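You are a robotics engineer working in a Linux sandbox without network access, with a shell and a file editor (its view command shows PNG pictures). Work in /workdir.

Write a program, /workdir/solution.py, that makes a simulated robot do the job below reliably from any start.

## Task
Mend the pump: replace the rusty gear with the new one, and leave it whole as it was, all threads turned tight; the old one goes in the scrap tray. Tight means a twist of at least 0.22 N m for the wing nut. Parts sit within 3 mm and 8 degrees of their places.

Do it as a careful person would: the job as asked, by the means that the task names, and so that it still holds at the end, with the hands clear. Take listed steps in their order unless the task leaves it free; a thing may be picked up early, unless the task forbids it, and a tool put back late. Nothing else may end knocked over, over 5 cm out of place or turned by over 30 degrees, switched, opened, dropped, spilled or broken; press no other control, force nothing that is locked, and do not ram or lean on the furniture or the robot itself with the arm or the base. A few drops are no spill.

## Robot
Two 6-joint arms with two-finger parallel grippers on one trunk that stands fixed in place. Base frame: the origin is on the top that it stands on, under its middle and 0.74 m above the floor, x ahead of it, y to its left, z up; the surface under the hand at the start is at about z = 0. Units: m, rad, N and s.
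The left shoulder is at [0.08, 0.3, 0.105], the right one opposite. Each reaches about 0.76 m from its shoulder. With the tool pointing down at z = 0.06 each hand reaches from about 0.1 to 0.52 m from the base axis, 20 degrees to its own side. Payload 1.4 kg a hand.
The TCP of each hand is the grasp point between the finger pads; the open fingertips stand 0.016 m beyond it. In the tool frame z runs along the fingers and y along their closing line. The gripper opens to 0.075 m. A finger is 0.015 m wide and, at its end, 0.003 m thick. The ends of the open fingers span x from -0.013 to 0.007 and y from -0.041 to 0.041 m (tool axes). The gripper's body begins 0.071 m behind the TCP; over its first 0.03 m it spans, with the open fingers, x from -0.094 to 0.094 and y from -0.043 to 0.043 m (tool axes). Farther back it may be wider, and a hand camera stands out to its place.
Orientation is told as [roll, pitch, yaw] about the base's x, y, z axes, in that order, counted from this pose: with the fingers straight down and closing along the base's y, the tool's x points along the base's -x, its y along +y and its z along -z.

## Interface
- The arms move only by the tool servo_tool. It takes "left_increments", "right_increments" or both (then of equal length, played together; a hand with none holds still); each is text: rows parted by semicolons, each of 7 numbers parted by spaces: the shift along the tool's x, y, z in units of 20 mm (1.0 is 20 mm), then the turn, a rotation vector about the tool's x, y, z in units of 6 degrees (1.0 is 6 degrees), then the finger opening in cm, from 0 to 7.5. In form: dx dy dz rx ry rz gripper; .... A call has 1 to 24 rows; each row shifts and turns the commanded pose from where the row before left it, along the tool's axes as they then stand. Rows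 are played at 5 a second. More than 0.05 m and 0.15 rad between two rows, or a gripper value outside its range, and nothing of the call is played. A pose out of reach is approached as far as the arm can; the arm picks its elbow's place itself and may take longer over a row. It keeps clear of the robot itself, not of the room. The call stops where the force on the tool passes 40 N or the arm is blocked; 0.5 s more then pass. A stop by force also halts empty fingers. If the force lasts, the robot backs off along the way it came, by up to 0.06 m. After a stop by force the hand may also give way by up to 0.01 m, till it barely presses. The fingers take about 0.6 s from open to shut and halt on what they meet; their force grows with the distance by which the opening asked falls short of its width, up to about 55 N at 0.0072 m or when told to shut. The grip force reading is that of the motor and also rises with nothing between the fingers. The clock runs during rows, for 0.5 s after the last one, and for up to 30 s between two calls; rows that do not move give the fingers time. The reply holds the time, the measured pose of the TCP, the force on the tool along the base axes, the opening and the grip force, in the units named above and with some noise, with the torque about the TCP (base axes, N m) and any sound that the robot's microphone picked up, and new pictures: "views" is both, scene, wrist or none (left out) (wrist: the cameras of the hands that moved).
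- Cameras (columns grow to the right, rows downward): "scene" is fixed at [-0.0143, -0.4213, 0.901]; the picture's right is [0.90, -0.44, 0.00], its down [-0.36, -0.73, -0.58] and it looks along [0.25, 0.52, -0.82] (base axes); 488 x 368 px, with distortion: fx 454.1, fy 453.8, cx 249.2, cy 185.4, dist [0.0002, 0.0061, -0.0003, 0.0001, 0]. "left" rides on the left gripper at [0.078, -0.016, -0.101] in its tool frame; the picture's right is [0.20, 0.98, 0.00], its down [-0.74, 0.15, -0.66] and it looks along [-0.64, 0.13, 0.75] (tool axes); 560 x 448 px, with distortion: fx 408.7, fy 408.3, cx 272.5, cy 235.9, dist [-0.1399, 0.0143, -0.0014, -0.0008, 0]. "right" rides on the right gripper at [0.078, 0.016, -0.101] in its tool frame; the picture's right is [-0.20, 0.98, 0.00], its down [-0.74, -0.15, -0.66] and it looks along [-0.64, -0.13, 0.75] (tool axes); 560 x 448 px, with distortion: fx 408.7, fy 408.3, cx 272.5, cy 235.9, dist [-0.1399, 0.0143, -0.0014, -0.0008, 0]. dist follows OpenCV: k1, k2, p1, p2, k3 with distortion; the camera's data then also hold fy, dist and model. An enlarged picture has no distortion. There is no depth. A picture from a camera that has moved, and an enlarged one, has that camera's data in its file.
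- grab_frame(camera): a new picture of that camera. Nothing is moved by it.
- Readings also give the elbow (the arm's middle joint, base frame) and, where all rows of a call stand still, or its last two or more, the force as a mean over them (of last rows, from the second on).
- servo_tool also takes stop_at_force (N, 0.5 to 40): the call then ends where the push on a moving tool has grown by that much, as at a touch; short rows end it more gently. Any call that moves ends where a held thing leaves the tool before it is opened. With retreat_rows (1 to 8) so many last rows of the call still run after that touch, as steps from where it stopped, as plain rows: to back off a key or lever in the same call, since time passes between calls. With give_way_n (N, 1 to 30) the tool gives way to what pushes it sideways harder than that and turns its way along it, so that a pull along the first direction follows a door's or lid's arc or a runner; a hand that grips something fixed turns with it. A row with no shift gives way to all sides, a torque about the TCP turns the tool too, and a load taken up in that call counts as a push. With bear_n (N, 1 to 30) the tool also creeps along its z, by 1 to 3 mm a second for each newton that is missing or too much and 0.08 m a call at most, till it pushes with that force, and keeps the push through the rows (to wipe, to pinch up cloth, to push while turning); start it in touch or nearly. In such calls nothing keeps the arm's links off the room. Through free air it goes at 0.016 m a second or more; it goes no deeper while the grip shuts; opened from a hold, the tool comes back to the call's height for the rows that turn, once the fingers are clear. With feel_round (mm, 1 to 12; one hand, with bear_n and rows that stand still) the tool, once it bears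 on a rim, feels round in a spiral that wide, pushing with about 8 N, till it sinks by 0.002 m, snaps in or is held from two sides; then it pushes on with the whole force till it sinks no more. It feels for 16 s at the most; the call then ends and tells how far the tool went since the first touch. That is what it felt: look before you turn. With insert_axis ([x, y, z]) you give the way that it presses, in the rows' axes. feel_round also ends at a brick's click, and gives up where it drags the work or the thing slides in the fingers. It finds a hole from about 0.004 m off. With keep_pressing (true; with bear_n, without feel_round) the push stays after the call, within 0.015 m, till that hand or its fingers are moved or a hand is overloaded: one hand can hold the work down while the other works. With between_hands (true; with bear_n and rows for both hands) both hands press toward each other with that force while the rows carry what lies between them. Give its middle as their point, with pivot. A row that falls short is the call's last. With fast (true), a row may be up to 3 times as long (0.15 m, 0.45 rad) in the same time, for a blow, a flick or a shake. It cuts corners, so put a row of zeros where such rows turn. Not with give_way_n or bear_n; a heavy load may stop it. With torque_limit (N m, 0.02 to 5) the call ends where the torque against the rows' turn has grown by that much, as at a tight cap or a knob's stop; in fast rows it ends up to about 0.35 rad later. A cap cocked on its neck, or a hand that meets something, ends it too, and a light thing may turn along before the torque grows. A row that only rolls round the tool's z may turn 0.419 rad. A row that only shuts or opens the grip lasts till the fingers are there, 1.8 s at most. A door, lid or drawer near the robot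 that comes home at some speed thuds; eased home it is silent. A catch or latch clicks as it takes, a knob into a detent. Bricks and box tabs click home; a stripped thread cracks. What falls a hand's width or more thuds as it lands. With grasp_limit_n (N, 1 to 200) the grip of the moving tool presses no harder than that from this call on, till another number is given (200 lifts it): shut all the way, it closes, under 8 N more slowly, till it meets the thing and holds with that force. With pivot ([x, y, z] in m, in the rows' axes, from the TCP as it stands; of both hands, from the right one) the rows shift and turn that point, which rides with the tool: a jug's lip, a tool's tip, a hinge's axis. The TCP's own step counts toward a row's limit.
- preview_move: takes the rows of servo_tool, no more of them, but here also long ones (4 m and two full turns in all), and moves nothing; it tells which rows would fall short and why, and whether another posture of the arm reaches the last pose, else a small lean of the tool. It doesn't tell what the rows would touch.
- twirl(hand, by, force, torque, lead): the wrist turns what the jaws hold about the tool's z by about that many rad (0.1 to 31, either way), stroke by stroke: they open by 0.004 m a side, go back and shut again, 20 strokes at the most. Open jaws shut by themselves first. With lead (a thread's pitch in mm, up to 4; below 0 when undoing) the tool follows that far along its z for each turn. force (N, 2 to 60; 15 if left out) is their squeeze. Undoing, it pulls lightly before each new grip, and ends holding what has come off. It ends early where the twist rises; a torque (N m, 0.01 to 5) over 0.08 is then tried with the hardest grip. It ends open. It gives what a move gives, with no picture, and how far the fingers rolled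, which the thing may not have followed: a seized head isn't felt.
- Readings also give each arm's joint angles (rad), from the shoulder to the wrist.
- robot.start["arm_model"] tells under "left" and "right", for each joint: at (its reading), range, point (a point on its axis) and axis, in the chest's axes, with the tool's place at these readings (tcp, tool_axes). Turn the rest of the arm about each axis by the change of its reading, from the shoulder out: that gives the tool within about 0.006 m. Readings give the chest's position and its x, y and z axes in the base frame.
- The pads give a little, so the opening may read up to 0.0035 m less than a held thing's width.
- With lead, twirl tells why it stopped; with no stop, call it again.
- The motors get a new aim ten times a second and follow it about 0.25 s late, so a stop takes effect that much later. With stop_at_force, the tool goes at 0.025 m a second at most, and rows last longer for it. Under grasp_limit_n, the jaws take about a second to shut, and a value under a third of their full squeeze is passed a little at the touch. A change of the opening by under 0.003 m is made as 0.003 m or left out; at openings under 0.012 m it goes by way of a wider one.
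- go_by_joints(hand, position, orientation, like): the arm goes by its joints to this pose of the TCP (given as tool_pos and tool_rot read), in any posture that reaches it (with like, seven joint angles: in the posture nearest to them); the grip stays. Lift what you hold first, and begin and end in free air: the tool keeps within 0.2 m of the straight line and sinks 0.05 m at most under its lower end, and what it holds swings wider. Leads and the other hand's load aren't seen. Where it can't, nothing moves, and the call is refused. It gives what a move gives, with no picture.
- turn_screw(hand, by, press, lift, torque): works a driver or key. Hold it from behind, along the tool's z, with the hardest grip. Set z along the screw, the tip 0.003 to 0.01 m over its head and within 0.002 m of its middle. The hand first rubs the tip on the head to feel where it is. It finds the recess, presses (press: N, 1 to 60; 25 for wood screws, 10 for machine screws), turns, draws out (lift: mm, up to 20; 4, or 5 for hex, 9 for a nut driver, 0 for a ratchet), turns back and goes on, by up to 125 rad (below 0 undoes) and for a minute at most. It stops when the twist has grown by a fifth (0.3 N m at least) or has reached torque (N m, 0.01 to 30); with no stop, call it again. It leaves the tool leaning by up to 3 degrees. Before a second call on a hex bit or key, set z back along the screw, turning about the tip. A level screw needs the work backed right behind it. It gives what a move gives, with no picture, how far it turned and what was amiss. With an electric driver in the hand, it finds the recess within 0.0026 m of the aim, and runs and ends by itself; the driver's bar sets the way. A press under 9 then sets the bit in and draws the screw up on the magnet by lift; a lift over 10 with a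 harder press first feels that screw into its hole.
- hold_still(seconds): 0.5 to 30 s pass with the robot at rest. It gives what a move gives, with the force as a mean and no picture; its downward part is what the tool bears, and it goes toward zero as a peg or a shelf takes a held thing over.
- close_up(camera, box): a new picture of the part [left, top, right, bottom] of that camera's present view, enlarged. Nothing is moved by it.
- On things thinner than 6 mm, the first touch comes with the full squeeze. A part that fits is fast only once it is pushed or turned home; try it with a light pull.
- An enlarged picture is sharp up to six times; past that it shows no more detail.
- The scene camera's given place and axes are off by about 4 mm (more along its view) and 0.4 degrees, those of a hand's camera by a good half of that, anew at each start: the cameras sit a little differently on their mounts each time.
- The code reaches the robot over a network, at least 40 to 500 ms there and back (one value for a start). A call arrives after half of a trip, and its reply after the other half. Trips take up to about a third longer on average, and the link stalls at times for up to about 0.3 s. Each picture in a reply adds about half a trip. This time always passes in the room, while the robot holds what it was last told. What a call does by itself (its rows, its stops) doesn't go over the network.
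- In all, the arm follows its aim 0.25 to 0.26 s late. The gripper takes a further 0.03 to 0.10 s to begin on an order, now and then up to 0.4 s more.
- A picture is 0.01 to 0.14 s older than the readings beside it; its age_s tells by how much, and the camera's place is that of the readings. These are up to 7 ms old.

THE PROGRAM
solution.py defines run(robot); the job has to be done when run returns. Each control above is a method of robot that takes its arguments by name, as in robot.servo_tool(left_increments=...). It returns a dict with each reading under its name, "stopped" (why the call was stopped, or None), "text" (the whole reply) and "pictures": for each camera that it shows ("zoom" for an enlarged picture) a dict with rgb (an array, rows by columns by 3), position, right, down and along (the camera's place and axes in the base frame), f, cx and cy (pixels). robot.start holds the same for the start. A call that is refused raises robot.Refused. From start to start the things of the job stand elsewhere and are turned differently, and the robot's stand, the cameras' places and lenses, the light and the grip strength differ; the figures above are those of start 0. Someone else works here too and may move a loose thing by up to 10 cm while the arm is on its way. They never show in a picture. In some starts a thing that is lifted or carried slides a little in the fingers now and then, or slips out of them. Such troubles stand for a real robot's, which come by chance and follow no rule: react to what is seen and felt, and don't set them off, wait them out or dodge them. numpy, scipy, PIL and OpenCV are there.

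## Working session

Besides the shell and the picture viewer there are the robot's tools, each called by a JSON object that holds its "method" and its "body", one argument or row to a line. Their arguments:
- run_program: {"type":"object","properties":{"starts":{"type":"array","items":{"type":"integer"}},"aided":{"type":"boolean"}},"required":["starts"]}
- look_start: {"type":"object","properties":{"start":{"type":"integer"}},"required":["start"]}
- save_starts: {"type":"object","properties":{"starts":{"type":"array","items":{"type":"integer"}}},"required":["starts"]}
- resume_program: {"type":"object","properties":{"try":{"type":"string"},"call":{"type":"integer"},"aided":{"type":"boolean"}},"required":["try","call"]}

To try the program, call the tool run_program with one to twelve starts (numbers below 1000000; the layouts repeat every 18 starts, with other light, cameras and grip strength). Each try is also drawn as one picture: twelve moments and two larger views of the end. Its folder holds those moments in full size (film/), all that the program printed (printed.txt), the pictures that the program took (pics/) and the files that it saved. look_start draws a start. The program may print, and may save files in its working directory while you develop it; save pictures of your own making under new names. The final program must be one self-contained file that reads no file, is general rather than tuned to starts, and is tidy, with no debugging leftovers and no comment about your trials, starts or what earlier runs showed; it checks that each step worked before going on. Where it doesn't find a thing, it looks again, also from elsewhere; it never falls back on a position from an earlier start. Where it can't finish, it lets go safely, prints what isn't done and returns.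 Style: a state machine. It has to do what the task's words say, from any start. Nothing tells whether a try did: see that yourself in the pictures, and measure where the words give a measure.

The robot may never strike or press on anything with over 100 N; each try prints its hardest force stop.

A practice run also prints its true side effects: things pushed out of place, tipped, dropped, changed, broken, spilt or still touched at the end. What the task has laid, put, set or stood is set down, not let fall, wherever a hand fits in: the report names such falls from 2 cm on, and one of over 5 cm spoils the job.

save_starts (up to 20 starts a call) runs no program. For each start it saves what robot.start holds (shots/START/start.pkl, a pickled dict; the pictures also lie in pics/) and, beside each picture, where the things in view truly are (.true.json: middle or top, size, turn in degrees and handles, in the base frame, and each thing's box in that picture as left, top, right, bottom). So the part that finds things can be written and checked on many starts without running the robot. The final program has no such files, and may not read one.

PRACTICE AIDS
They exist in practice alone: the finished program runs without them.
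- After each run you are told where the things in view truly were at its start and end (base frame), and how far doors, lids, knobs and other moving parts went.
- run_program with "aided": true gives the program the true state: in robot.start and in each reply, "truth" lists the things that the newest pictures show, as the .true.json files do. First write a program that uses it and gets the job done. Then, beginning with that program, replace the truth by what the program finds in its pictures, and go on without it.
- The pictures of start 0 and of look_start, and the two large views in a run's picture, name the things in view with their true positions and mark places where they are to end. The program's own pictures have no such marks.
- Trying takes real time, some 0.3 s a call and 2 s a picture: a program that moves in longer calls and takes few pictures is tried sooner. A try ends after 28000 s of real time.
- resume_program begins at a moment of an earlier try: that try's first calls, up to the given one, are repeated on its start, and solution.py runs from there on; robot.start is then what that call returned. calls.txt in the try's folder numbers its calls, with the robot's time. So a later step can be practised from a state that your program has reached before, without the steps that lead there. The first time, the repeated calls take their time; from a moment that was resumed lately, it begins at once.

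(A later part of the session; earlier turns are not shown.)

```bash
cd /workdir; ls runs | tail -5; wc -l src/*.py solution.py; cat tmp/d.py; cat dev/res.py
```

```text
024_start222
024_start225
024_start229
025_start216
026_start216
   124 src/a_geom.py
   265 src/b_fit.py
   156 src/c_models.py
    77 src/d_arm.py
   253 src/e_hand.py
   344 src/f_things.py
   455 src/g_bench.py
   610 src/h_job.py
  2405 solution.py
  4689 total
DUMP='/workdir/runs/024_start216/job236.pkl.gz'


def run(robot):
    builtins.CLASSES=globals()
    j=pickle.load(gzip.open(DUMP)); JOB[0]=j; j.robot=Spy(robot)
    for h in j.hands: h.robot=j.robot
    Job.survey=Job.recover
    for p in j.bench.parts: p.__dict__.setdefault("barred",[])
    try: j.run()
    except Exception:
        log(traceback.format_exc()); builtins.print(traceback.format_exc()[-600:])
    finally:
        if LOG: LOG[-1].pop('raw',None)
        LOG.append(dict(free=np.packbits(j.bench.free),first=j.robot.first)); save()
```

```bash
cd /workdir; cat src/h_job.py
```

```text
# ---------------------------------------------------------------- the job

# Postures as Hand.posture takes them, and for each round of a search how far beyond the place and how turned to look.
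OUTLOOKS = [(45, 0.22, 0.26, 88, 24), (-15, 0.22, 0.21, 88, 12), (15, 0.18, 0.2, -22, 12), (-30, 0.18, 0.2, -66, 12),
            (-45, 0.14, 0.2, -88, 24)]
SEARCHES = [[(0, 0), (0, 60), (0, -60)], [(0.09, 100), (0.09, -100), (-0.1, 0)]]
PARKED = (30, 0.17, 0.18, 0, 5)
THREAD, TIGHT = 7.5 * MM, 0.34


class Setback(Exception):
    """A step did not work; the text says how."""


class NoWay(Setback):
    """A hand can't get to a pose, and has not moved."""


def screwed(pose, angle):
    """A nut's pose after it is turned so far on its thread."""
    return pose @ flat(0, 0, PITCH * angle / (2 * np.pi), angle)


class Job:
    """The state machine. A state is a method that does one step, checks it and returns the next state."""

    def __init__(self, robot):
        self.robot = robot
        self.hands = [Hand(robot, side) for side in ('right', 'left')]
        self.bench = Bench(self.hands)
        self.move = self.push = self.part = self.hand = self.sought = None
        self.setbacks, self.in_a_row = collections.Counter(), 0
        self.given_up, self.last_tries = False, 4

    def run(self):
        state, budget = self.survey, 400
        while state:
            budget -= 1
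            self.given_up |= budget < 0
            try:
                state = state()
            except Exception as setback:  # a refused call or a sum that fails is a setback like any other
                state = self.weigh(setback)

    def weigh(self, setback):
        """The state that follows a setback."""
        print(f'{self.part.name if self.part else "pump"}: {setback}')
        self.setbacks[self.part] += 1
        self.in_a_row += 1
        self.given_up |= self.in_a_row > 11 or self.setbacks[self.part] > 20
        if self.given_up:
            self.last_tries -= 1
            if self.last_tries < 0:
                return self.abandon if self.last_tries == -1 else self.report
        return self.recover

    # ---- motions and looks

    @property
    def holding(self):
        return self.part is not None and self.part.place == 'hand'

    def gripped(self):
        return abs(self.hand.width - self.move.hold.thickness + MM) < 3.5 * MM

    def check(self, stopped=None):
        """After a motion: it ran to its end, and a part that was in the hand still is."""
        if self.holding:
            self.part.pose = self.hand.pose @ inv(self.move.grip)
            if not self.gripped():
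                raise Setback('it slipped out of the fingers')
        if stopped:
            raise Setback(stopped)

    def swing(self, hand, posture, look=True):
        """Go between postures that lie high over the table."""
        hand.regain()
        self.check(hand.play([(angles, 0) for angles in hand.sweep(hand.aimed, posture)], look))

    def travel(self, hand, pose, opening=None, look=True):
        """Go clear of everything to a pose, or as near to it as the arm reaches."""
        hand.regain()
        relief, width, steps = self.bench.relief(), round(hand.width + 2 * MM, 3), []
        if opening is not None and abs(opening - hand.width) > 3 * MM:
            swept, rise = apply(hand.goal, hand_shell(width, opening)), 0.0
            while relief.clearance(swept + UP * rise) < 4 * MM and rise < 60 * MM:
                rise += 10 * MM
            if rise:
                self.check(hand.move(shifted(hand.goal, UP * rise), stride=10 * MM))
            width, steps = opening + 2 * MM, [(None, opening)] * 2
        points = hand_shell(width)
        if self.holding and hand is self.hand:
            points = np.vstack([points, apply(inv(self.move.grip), self.part.shell)])
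        end = hand.within_reach(pose)
        way = end is not None and Route(hand, relief, points).rows(hand.angles_for(end))
        if not way:
            raise NoWay('the hand has no clear way')
        self.check(hand.play(steps + [(angles, opening) for angles in way], look))

    def park(self, hand):
        if norm(hand.aimed - hand.posture(*PARKED)) > 0.15:
            self.travel(hand, hand.pose_at(hand.posture(*PARKED)), 0, look=False)

    def park_other(self):
        self.park(*(hand for hand in self.hands if hand is not self.hand))

    def scene(self):
        return View(self.robot.grab_frame(camera='scene')['pictures']['scene'])

    def look_round(self):
        """Both hands look over the table and at the pump. Gives their views."""
        pump, shots, seen = self.bench.pump, [], 0
        for hand in self.hands:
            outward = np.sign(hand.chain.base[1]) / DEG
            bearing = hand.chain.bearing(hand.read[:3, 3]) * outward
            self.swing(hand, hand.posture(bearing, 0.22, 0.19, 0, 11), look=False)
            for outlook in OUTLOOKS:
                self.swing(hand, hand.posture(*outlook))
                shots.append((hand, hand.snapshot()))
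            if pump.pose is None:
                found = pump.seek([hand.view(shot) for hand, shot in shots], [], doubt=spread((15, 15, 10), (4, 4, 8)))
                pump.pose = None if found is None else pump.resting(found)
            if pump.pose is not None:
                place = pump.pose[:3, 3]
                bearing, reach = hand.chain.bearing(place) * outward, norm(place - hand.chain.base)
                for aside, back, *rest in ((0, 0.06, 0.2, 0, 15), (8, 0.04, 0.19, -50, 20), (-8, 0.04, 0.19, 50, 20),
                                           (0, 0.1, 0.17, 0, 5)):
                    posture = hand.posture(bearing + aside, min(reach - back, 0.33), *rest)
                    if hand.chain.slack(posture) > 0:
                        self.swing(hand, posture)
                        seen += self.bench.sight(hand)
                        shots.append((hand, hand.snapshot()))
            self.swing(hand, hand.withdrawn(hand.aimed, 0.18, 0.18), look=False)
            self.swing(hand, hand.posture(*PARKED), look=False)
        if seen < 2:
            raise Setback('the hands do not see the pump')
        views = [hand.view(shot) for hand, shot in shots]
        for view in views:
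            self.bench.note_table(view)
        return views

    def sight(self):
        seen = self.bench.sight(self.hand)
        self.check()
        return seen

    def regard(self, span):
        """Look at the part of the move where it should be, and set its pose right; tells whether it is there."""
        part, bench, before = self.part, self.bench, self.part.pose
        if part.place == 'pump':
            if not self.sight() and span > 10 * MM:
                raise Setback('the hand does not see the pump')
            fit = bench.spot_on_pump(part, self.hand.view())
            if fit.holds:
                rise, angle = (fit.pose - before)[2, 3], wrap(yaw_of(fit.pose) - yaw_of(before), part.period or 1)
                part.pose = before @ flat(0, 0, rise * (abs(rise) > 2.5 * MM), angle * part.spins)
        else:
            reversible = lies(before) if part is bench.new else part is bench.cover and not lies(before)
            turns = [0] + [-12, 12] * bool(part.period or lies(before)) + [180] * (reversible and span > 10 * MM)
            fit = part.spot(self.hand.view(), before, bench.bodies(part), span, np.multiply(turns, DEG))
            part.pose = fit.pose if fit.holds else before
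        if part.round and not lies(part.pose):
            self.move.grip = flat(0, 0, 0, yaw_of(inv(part.pose) @ before)) @ self.move.grip
        return fit.holds

    def regard_in_hand(self):
        """Measure how the part sits between the fingers, where it may have slid."""
        part, move, hand = self.part, self.move, self.hand
        view, pose, axes = hand.view(), hand.pose @ inv(move.grip), hand.pose[:3, :3]
        model, others, pivot = part.model_at(pose), self.bench.bodies(part), apply(move.grip, move.hold.touch)
        spin = spread(0, (0, 0, 6 * part.spins), pose[:3, :3])
        slight = spread((1, 0.4, 1), (0.5, 0.8, 0.5), axes) + spin
        wide = spread((4, 0.4, 4), (0.5, 8, 0.5), axes) + spin
        snug = max((refine(view, model, pose @ flat(0, 0, 0, angle * DEG), slight, pivot, others, (6, 4, 2.5, 2.5))
                    for angle in ((0, -14, 14) if part.spins else (0,))), key=lambda fit: fit.score)
        tipped = [nudged(snug.pose, np.r_[0, 0, 0, axes[:, 1] * angle * DEG], apply(snug.pose, pivot))
                  for angle in range(-16, 17, 4)]
        starts = sorted((slide(view, model, start, 10 * MM, others, pivot, axes.T[[0, 2]]) for start in tipped),
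                        key=lambda found: -found[1])
        loose = max((refine(view, model, start, wide, pivot, others, prior=snug.pose) for start, _ in starts[:2]),
                    key=lambda fit: fit.score)
        fit = loose if loose.score > snug.score + 0.07 else snug
        if fit.holds:
            move.grip = inv(fit.pose) @ hand.pose
        self.check()

    def rise(self, height, force=10):
        """Draw straight up, as far as the arm reaches; tells whether nothing held it back."""
        end = self.hand.within_reach(shifted(self.hand.goal, UP * height), inward=0)
        return end is not None and self.hand.press(end, force) < 6 * MM

    def let_go(self):
        """Open the fingers and lift them off the part."""
        hand, part = self.hand, self.part
        hand.bear(0)
        hand.grip(max(self.move.hold.opening, hand.width))
        top = apply(part.pose, part.shell)[:, 2].max() if part.pose is not None else 30 * MM
        height = np.clip(top + 12 * MM - apply(hand.pose, hand_shell(WIDE))[:, 2].min(), 25 * MM, 95 * MM)
        end = hand.within_reach(shifted(hand.goal, UP * height))
        self.check(end is not None and hand.move(end, stride=8 * MM, look=True))

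    # ---- turning a nut

    def swivel(self):
        """How far the hand is turned from the middle of its stroke."""
        return wrap(heading(self.hand.goal) - self.hand.chain.bearing(self.part.pose[:3, 3]))

    def stroke(self, end, stride, push=0.0, rest=0, **options):
        """Turn the held nut till the hand is swivelled so far; tells whether the twist stopped it."""
        nut, hand, start = self.part, self.hand, self.swivel()
        angles = np.linspace(0, end - start, int(abs(end - start) / stride) + 2)[1:]
        steps = hand.steps(shifted(screwed(nut.pose, angle), -UP * push) @ self.move.grip for angle in angles)
        stopped = hand.play(steps + [(None, None)] * rest, **options)
        nut.pose = screwed(nut.pose, self.swivel() - start)
        if (stopped and 'torque' not in stopped) or not self.gripped():
            raise Setback(stopped or 'the fingers lost their hold')
        return bool(stopped)

    def regrip(self, way, look=False):
        """Let go of the nut, swivel the hand by half a turn and take hold again."""
        nut, hand, move = self.part, self.hand, self.move
        poses = [nut.pose @ flat(0, 0, 0, way * angle) @ move.grip for angle in np.linspace(0, np.pi, 10)[1:]]
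        steps = [(None, move.hold.opening)] * 2 + hand.steps(poses)
        nut.pose = nut.pose @ flat(0, 0, 0, np.pi)
        if look:
            self.check(hand.play(steps, look, fast=True))
            self.sight()
            hand.settle(poses[-1], 1.2 * MM)
        self.check(hand.play(([] if look else steps + [(None, None)]) + [(None, move.hold.shut)] * 2, fast=True))
        if not self.gripped():
            raise Setback('the fingers missed it')

    def comes_off(self):
        """Try the held nut with a light pull; if it stays, stop pulling."""
        hand, here, low = self.hand, self.hand.goal, self.hand.pose[2, 3]
        hand.press(shifted(here, UP * 10 * MM), 4)
        if not self.gripped():
            raise Setback('the fingers lost their hold')
        if hand.pose[2, 3] - low > 6 * MM:
            return True
        self.check(hand.move(here))
        return False

    # ---- the states

    def survey(self):
        """Find the pump, set the arms right by it, and see what else is on the table."""
        bench = self.bench
        scene = self.scene()
        found = bench.pump.seek([scene], [])
        bench.pump.pose = None if found is None or self.setbacks[None] % 2 else bench.pump.resting(found)
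        views = self.look_round()
        for part in (bench.old, *bench.stack):
            part.pose = bench.seat(part)
        bench.find_leaflet([scene, self.scene()])
        for thing in (bench.tray, bench.new):
            bench.find(thing, views)
        return self.choose

    def steps_left(self):
        """What is still to be done, in order: each a part and where it is to go."""
        bench, steps = self.bench, []
        if bench.old.place == 'pump':
            if bench.new.pose is not None and lies(bench.new.pose):
                steps.append((bench.new, 'pump'))
            steps += [(part, 'table') for part in reversed(bench.stack) if part.place == 'pump']
        if bench.old.place != 'tray':
            steps.append((bench.old, 'tray'))
        for part in (bench.new, *bench.stack):
            if part.place != 'pump':
                steps.append((part, 'pump'))
            elif part in bench.nuts and part not in bench.tight:
                steps.append((part, 'tight'))
            elif bench.proud(part):
                steps.append((part, 'table'))
        return steps

    def choose(self):
        """Plan the next move."""
        steps, bench = self.steps_left(), self.bench
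        if self.given_up or not steps:
            return self.finish
        self.part, place = steps[0]
        for thing in bench.parts + [bench.tray] * (bench.old.place != 'tray'):
            if thing.pose is None:
                self.part, self.sought = self.part if thing is bench.tray else thing, thing
                return self.search
        errands = [(part, place if part is self.part else 'table') for part in bench.strays()] + steps[:1]
        move = next(filter(None, itertools.starmap(bench.plan, errands)), None) or bench.make_room(self.part)
        if (move is None or len(self.part.foiled) > 2) and self.part.place == 'table':
            self.push = bench.plan_shove(self.part)
            if self.push:
                self.move, self.hand = None, self.push[0]
                return self.shove
        if move is None:
            self.move = None
            raise Setback('no hand can move it')
        self.move, self.part, self.hand = move, move.part, move.hand
        return self.approach

    def search(self):
        """Look for something that is not where it was: round that place first, then everywhere."""
        thing, bench, hand, views = self.sought, self.bench, self.hand, []
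        found = self.carry if self.holding else self.choose
        places = [np.r_[pose[:2, 3], 35 * MM] for pose in thing.failures[::-max(len(thing.failures) - 1, 1)]]
        places[1:] = [other for other in places[1:] if norm(other - places[0]) > 0.06]
        for place, looks in itertools.product(places, SEARCHES):
            self.park_other()
            bearing = hand.chain.bearing(place)
            for beyond, yaw in looks:
                with contextlib.suppress(NoWay):
                    pose = hand.facing(place + about_z(bearing) @ (beyond, 0, 0), bearing + yaw * DEG, 0.145)
                    self.travel(hand, pose, None if self.holding else 0)
                    self.sight()
                    views.append(hand.view())
            if views and bench.find(thing, views):
                return found
        if self.holding:
            self.move.place = 'table'
            return self.carry
        for hand in self.hands:
            self.park(hand)
        if bench.find(thing, self.look_round()) or bench.find(thing, [self.scene()]):
            return found
        self.in_a_row, thing.failures = self.in_a_row + 3, []
        raise Setback(f'the {thing.name} is nowhere to be seen')

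    def miss(self, thing):
        """Note that a thing is not where it was thought to be."""
        thing.lose()
        raise Setback(f'the {thing.name} is not where it was')

    def shove(self):
        """Push or drag a part that can't be gripped where it lies out on to open table."""
        part, (hand, start, way, drags) = self.part, self.push
        part.barred.append(apply(start, PADS))
        self.park_other()
        self.travel(hand, shifted(start, UP * 30 * MM), 0)
        self.sight()
        hand.settle(shifted(start, UP * 30 * MM), 1.5 * MM)
        if hand.press(shifted(start, -UP * 10 * MM * drags), 6) > (5 + 17 * drags) * MM:
            hand.regain()
            self.rise(25 * MM)
            raise Setback('the fingers do not get at it')
        if drags:
            hand.grip(None, 4, bear_n=15)
            hand.move(shifted(hand.goal, way), stride=4 * MM, bear_n=15)
        else:
            hand.settle(start, MM)
            hand.press(shifted(start, way), 9)
        gone = (hand.pose - start)[:3, 3] * (1, 1, 0)
        if not drags:
            hand.move(shifted(hand.goal, -unit(way) * 12 * MM))
        self.rise(35 * MM)
        part.pose = shifted(part.pose, gone + UP * 20 * MM)
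        if norm(gone) > 20 * MM:
            part.foiled, part.barred = [], []
        part.lose()
        raise Setback('it had to be pushed')

    def approach(self):
        """Bring the open hand over the part, looking at it on the way."""
        part, move, planned = self.part, self.move, self.part.pose
        self.park_other()
        for span in [11 * MM] if part.place == 'pump' else [22 * MM, 11 * MM]:
            pose = shifted(part.pose @ move.grip, UP * 30 * MM)
            if span > 20 * MM:
                touch = apply(part.pose @ move.grip, move.hold.touch)
                top = apply(part.pose, part.shell)[:, 2].max()
                pose = self.hand.facing(touch, heading(pose), max(top - touch[2] + 0.05, 0.095))
            self.travel(self.hand, pose, move.hold.opening)
            must_show = self.setbacks[part] if part.place == 'pump' else span > 20 * MM or not lies(planned)
            if not self.regard(span) and must_show:
                self.miss(part)
            turned = (lies(planned) or not part.round) and norm(gap(planned, part.pose)[3:]) > 1
            if turned or norm((part.pose - planned)[:3, 3]) > 12 * MM:
                return self.choose
        return self.take

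    def take(self):
        """Go down round the part and shut the fingers on it."""
        part, move, hand = self.part, self.move, self.hand
        above = hand.within_reach(shifted(part.pose @ move.grip, UP * 30 * MM))
        if above is not None:
            hand.settle(above, 1.5 * MM)
        if hand.press(part.pose @ move.grip, 8) > 7 * MM:
            raise Setback('the fingers met something on the way down')
        hand.settle(part.pose @ move.grip, 1.5 * MM)
        if not self.regard(6 * MM) and part.place != 'pump' and not self.in_a_row and not lies(part.pose):
            raise Setback('it is not seen between the fingers')
        hand.settle(part.pose @ move.grip)
        if move.hold.grounded and lies(part.pose):
            hand.press(shifted(hand.goal, -UP * 12 * MM), 4)
            hand.move(shifted(hand.goal, -UP * 2 * MM))
        self.check(hand.grip(move.hold.shut))
        if not self.gripped():
            raise Setback('the fingers missed it')
        if part.place == 'pump' and part in self.bench.nuts:
            return self.tighten if move.place == 'tight' else self.unscrew
        if part is self.bench.old and part.place == 'pump':
            self.bench.mesh = yaw_of(part.pose)
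        move.grip = move.hold.squared(inv(part.pose) @ hand.pose)
        return self.lift

    def unscrew(self):
        """Turn the nut off, half a turn at a time."""
        nut = self.part
        for count in range(20):
            if self.swivel() < np.pi / 2:
                self.stroke(np.pi / 2, 0.3 if count > 1 else 0.135, fast=count > 1)
            if (nut.pose - nut.seat)[2, 3] > THREAD - 0.3 * PITCH and self.comes_off():
                nut.pose = self.hand.pose @ inv(self.move.grip)
                return self.lift
            self.regrip(-1, look=count == 0)
        raise Setback('it does not come off')

    def lift(self):
        """Draw the part straight up till it is clear."""
        part = self.part
        clear = self.bench.way_out(self.move, part.pose, part.place)[-1]
        part.place = 'hand'
        self.bench.tight.discard(part)
        self.hand.bear(part.sag)
        self.check(self.hand.move(clear, stride=4 * MM, look=True))
        self.regard_in_hand()
        return self.carry

    def carry(self):
        """Bring the part over where it is to go."""
        part, move, hand, bench = self.part, self.move, self.hand, self.bench
        if move.place == 'tray' and bench.tray.pose is None:
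            self.sought = bench.tray
            return self.search
        relief = bench.relief(part)
        if self.given_up or not bench.aim(move, relief):
            move.place = 'table'
            if not bench.aim(move, relief):
                raise Setback('there is no room to put it down')
        over = bench.way_out(move, move.goal, move.place)[-1]
        if move.place == 'pump' and part in (bench.plate, bench.cover):
            across = bench.pump.pose[:3, 1]
            self.travel(hand, shifted(over, across * np.sign(across @ (hand.chain.base - over[:3, 3])) * 75 * MM))
            if not self.sight():
                raise Setback('the hand does not see the pump')
        self.travel(hand, over)
        if move.place == 'tray':
            fit = bench.tray.spot(hand.view(), bench.tray.resting(bench.tray.pose), bench.bodies(bench.tray), 20 * MM)
            if not fit.holds:
                self.miss(bench.tray)
            moved, bench.tray.pose = norm((fit.pose - bench.tray.pose)[:3, 3]), fit.pose
            if moved > 8 * MM:
                return self.carry
        return self.insert if move.place == 'pump' else self.set_down

    def set_down(self):
        """Lower the part till it touches the table or the tray."""
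        move, hand = self.move, self.hand
        facing = heading(move.goal @ move.grip)
        self.regard_in_hand()
        move.goal = frame(move.goal[:3, 3], about_z(facing - heading(move.goal @ move.grip)) @ move.goal[:3, :3])
        hand.settle(shifted(move.goal, UP * 25 * MM) @ move.grip, 2 * MM)
        short = hand.press(shifted(move.goal, -UP * 12 * MM) @ move.grip, 4)
        self.check()
        if short > 20 * MM:
            self.bench.free &= ~near(move.goal[:3, 3], 30 * MM)
            raise Setback('something is in the way of putting it down')
        return self.release

    def line_up(self, height):
        """Hold the part true over its seat, at that height."""
        part, move, hand = self.part, self.move, self.hand
        for _ in range(2):
            self.sight()
            self.regard_in_hand()
            if part is self.bench.new:
                move.goal = frame(move.goal[:3, 3], about_z(self.bench.meshing(yaw_of(move.goal))))
            pose = shifted(move.goal, UP * (height - move.goal[2, 3])) @ move.grip
            eased = hand.within_reach(pose, 10, 0, ROOM / 2)
            hand.settle(pose if eased is None else eased, 0.6 * MM, 4)
        self.check()

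    def work_in(self):
        """The part bears on a rim or a tooth: twist it or feel round till it sinks."""
        part, hand = self.part, self.hand
        if part is self.bench.new:
            here, centre, high = hand.goal, part.pose[:3, 3], part.pose[2, 3]
            self.check(hand.play(hand.steps(nudged(here, np.r_[-UP * 5 * MM, UP * 18 * DEG * np.sin(phase)], centre)
                                            for phase in np.linspace(0, 2 * np.pi, 23))))
            if high - part.pose[2, 3] > 3 * MM:
                return
        hand.grip(None, bear_n=10, feel_round=5, insert_axis=[float(x) for x in -hand.aim[2, :3]])
        self.check()

    def insert(self):
        """Lower the part on to its seat."""
        part, move, hand = self.part, self.move, self.hand
        self.line_up(part.entry + 6 * MM)
        if part in self.bench.nuts:
            return self.start_thread
        for attempt in range(4 if part is self.bench.new else 2):
            if attempt:
                self.work_in()
            short = hand.press(shifted(move.goal, -UP * 6 * MM) @ move.grip, 6)
            self.check()
            if short < 9 * MM:
                return self.release
        raise Setback('it does not go down to its seat')

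    def start_thread(self):
        """Set the nut on its stud, and turn it under a light push till it holds."""
        nut, move, hand = self.part, self.move, self.hand
        hand.press(shifted(move.goal, UP * (THREAD - 5 * MM)) @ move.grip, 4)
        self.check()
        if self.setbacks[nut] % 2:
            self.work_in()
        rest = flat(*move.goal[:2, 3], move.goal[2, 3] + THREAD, yaw_of(move.goal))
        move.grip = shifted(move.grip, UP * (nut.pose - rest)[2, 3])
        nut.pose = rest
        self.stroke(-np.pi / 2, 0.135, push=4 * MM)
        threaded = nut.pose
        hand.relax()
        if self.comes_off():
            raise Setback('the thread did not take')
        move.goal = threaded
        return self.release

    def tighten(self):
        """Run the nut down, then turn on in small steps till the twist exceeds that of the idle strokes by enough."""
        nut, hand, idle = self.part, self.hand, [0.07]
        for count in range(44):
            close = (nut.pose - nut.seat)[2, 3] < 2 * PITCH
            if self.swivel() <= -1.4:
                self.regrip(1, look=count < 2)
            elif self.stroke(-np.pi / 2, 0.135 if close else 0.3, fast=not close, torque_limit=0.15 if close else 0.25):
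                twists = [0.0]
                while self.swivel() > -105 * DEG and len(twists) < 18:
                    self.stroke(self.swivel() - 3 * DEG, 0.1, rest=3)
                    twists.append(hand.torque[2])
                    if np.mean(twists[-2:]) > min(np.median(idle), 0.15) + TIGHT:
                        self.bench.tight.add(nut)
                        self.move.goal = frame(self.bench.seat(nut)[:3, 3], nut.pose[:3, :3])
                        return self.release
            else:
                idle.append(hand.torque[2])
        raise Setback('it does not come tight')

    def release(self):
        """Let go of the part where it rests, and see that it stays there."""
        part, move, hand = self.part, self.move, self.hand
        hand.bear(0)
        hand.relax()
        self.check()
        on_pump = move.place in ('pump', 'tight')
        part.pose, part.place = (move.goal, 'pump') if on_pump else (part.resting(part.pose), move.place)
        self.let_go()
        hidden = part.place == 'table' and tilt_of(hand.pose) < 145 * DEG
        if not (self.regard(10 * MM) or hidden or (part.place == 'tray' and self.bench.shows_scrap(hand.view()))):
            self.miss(part)
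        self.in_a_row, part.failures, part.foiled, part.barred = 0, [], [], []
        return self.choose

    def recover(self):
        """Get clear after a setback, and go on from how things stand."""
        if self.part is None:
            return self.report if self.given_up else self.survey
        part = self.part
        if self.holding and not self.gripped():
            part.lose()
        if self.holding:
            on_pump = self.move.place == 'pump' and norm((part.pose - self.bench.seat(part))[:2, 3]) < 10 * MM
            self.rise(max((part.clear + 3 * MM if on_pump else 50 * MM) - part.pose[2, 3], 3 * MM))
            self.check()
            if self.setbacks[part] % 3 == 2:
                self.move.place = 'table'
            return self.carry
        if self.move is not None and self.move.part is part:
            self.let_go()
            if part.place == 'table' and part.pose is not None:
                part.foiled.append(part.pose @ self.move.grip)
        if part.place == 'table' and part.pose is not None and self.in_a_row % 2 == 0:
            part.lose()
        return self.choose

    def abandon(self):
        """Nothing else works: lower what is held on to whatever lies under it, and let go."""
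        if self.holding:
            self.hand.press(shifted(self.hand.goal, -UP * (self.part.pose[2, 3] + 5 * MM)), 4)
            self.hand.relax()
            self.part.place = 'table'
        if self.move is not None:
            self.let_go()
        return self.report

    def finish(self):
        """Take the hands clear."""
        for hand in self.hands:
            self.park(hand)
        return self.report

    def report(self):
        """Say what isn't done."""
        left = ', '.join(f'tighten the {part.name}' if place == 'tight' else f'bring the {part.name} to the {place}'
                         for part, place in self.steps_left())
        print(f'Not done: {left}.' if left else 'The pump is mended, and the rusty gear is in the scrap tray.')


def run(robot):
    Job(robot).run()
```

{"method": "resume_program", "body": {
  "try": "024_start216",
  "call": 236
}}

```text
start 216: the program ran to its end; ended at 1669 s after 340 calls; force stops 0; side effects: none; picture: runs/027_start216/film.png
truly, at the start (base frame, m): drive gear middle [0.24, 0.135, 0.058], turned -90.0 degrees; new gear middle [0.066, -0.141, 0.033], turned -76.0 degrees; wear plate middle [0.24, 0.12, 0.059], turned -90.0 degrees; pump cover middle [0.24, 0.12, 0.077], turned -90.0 degrees; thick washer middle [0.24, 0.182, 0.089], turned -90.0 degrees; thick washer middle [0.24, 0.058, 0.089], turned -90.0 degrees; wing nut middle [0.24, 0.182, 0.104], turned -90.0 degrees; wing nut middle [0.24, 0.058, 0.104], turned -90.0 degrees; scrap top [0.377, -0.161, 0.004], turned -117.0 degrees; pump leaflet middle [0.447, 0.208, 0.133], turned -81.0 degrees; scrap tray middle [0.377, -0.161, 0.018], turned -117.0 degrees; gear block middle [0.16, -0.145, 0.013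], turned -90.0 degrees; wiper roll middle [0.54, 0.62, 0.095], turned -90.0 degrees
truly, at the end (base frame, m): wear plate middle [0.24, 0.12, 0.059], turned -90.0 degrees; pump cover middle [0.24, 0.12, 0.077], turned -90.0 degrees; thick washer middle [0.241, 0.058, 0.089], turned -177.0 degrees; wing nut middle [0.071, 0.114, 0.008], turned 118.0 degrees; rusty gear middle [0.375, -0.166, 0.037], turned -141.0 degrees; scrap top [0.377, -0.16, 0.004], turned -117.0 degrees; gear block middle [0.16, -0.145, 0.013], turned -90.0 degrees; pump leaflet middle [0.447, 0.208, 0.133], turned -81.0 degrees; scrap tray middle [0.377, -0.16, 0.018], turned -117.0 degrees
wear plate: it had to be pushed
wing nut: the wing nut is not where it was
wear plate: it had to be pushed
wear plate: it slipped out of the fingers
washer: the washer is not where it was
wing nut: it had to be pushed
wing nut: it had to be pushed
wing nut: it had to be pushed
wing nut: it had to be pushed
wing nut: it had to be pushed
wing nut: it had to be pushed
wing nut: it had to be pushed
wing nut: it had to be pushed
wing nut: it had to be pushed
wing nut: it had to be pushed
wing nut: it had to be pushed
wing nut: the hand has no clear way
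Not done: bring the wing nut to the pump.
```

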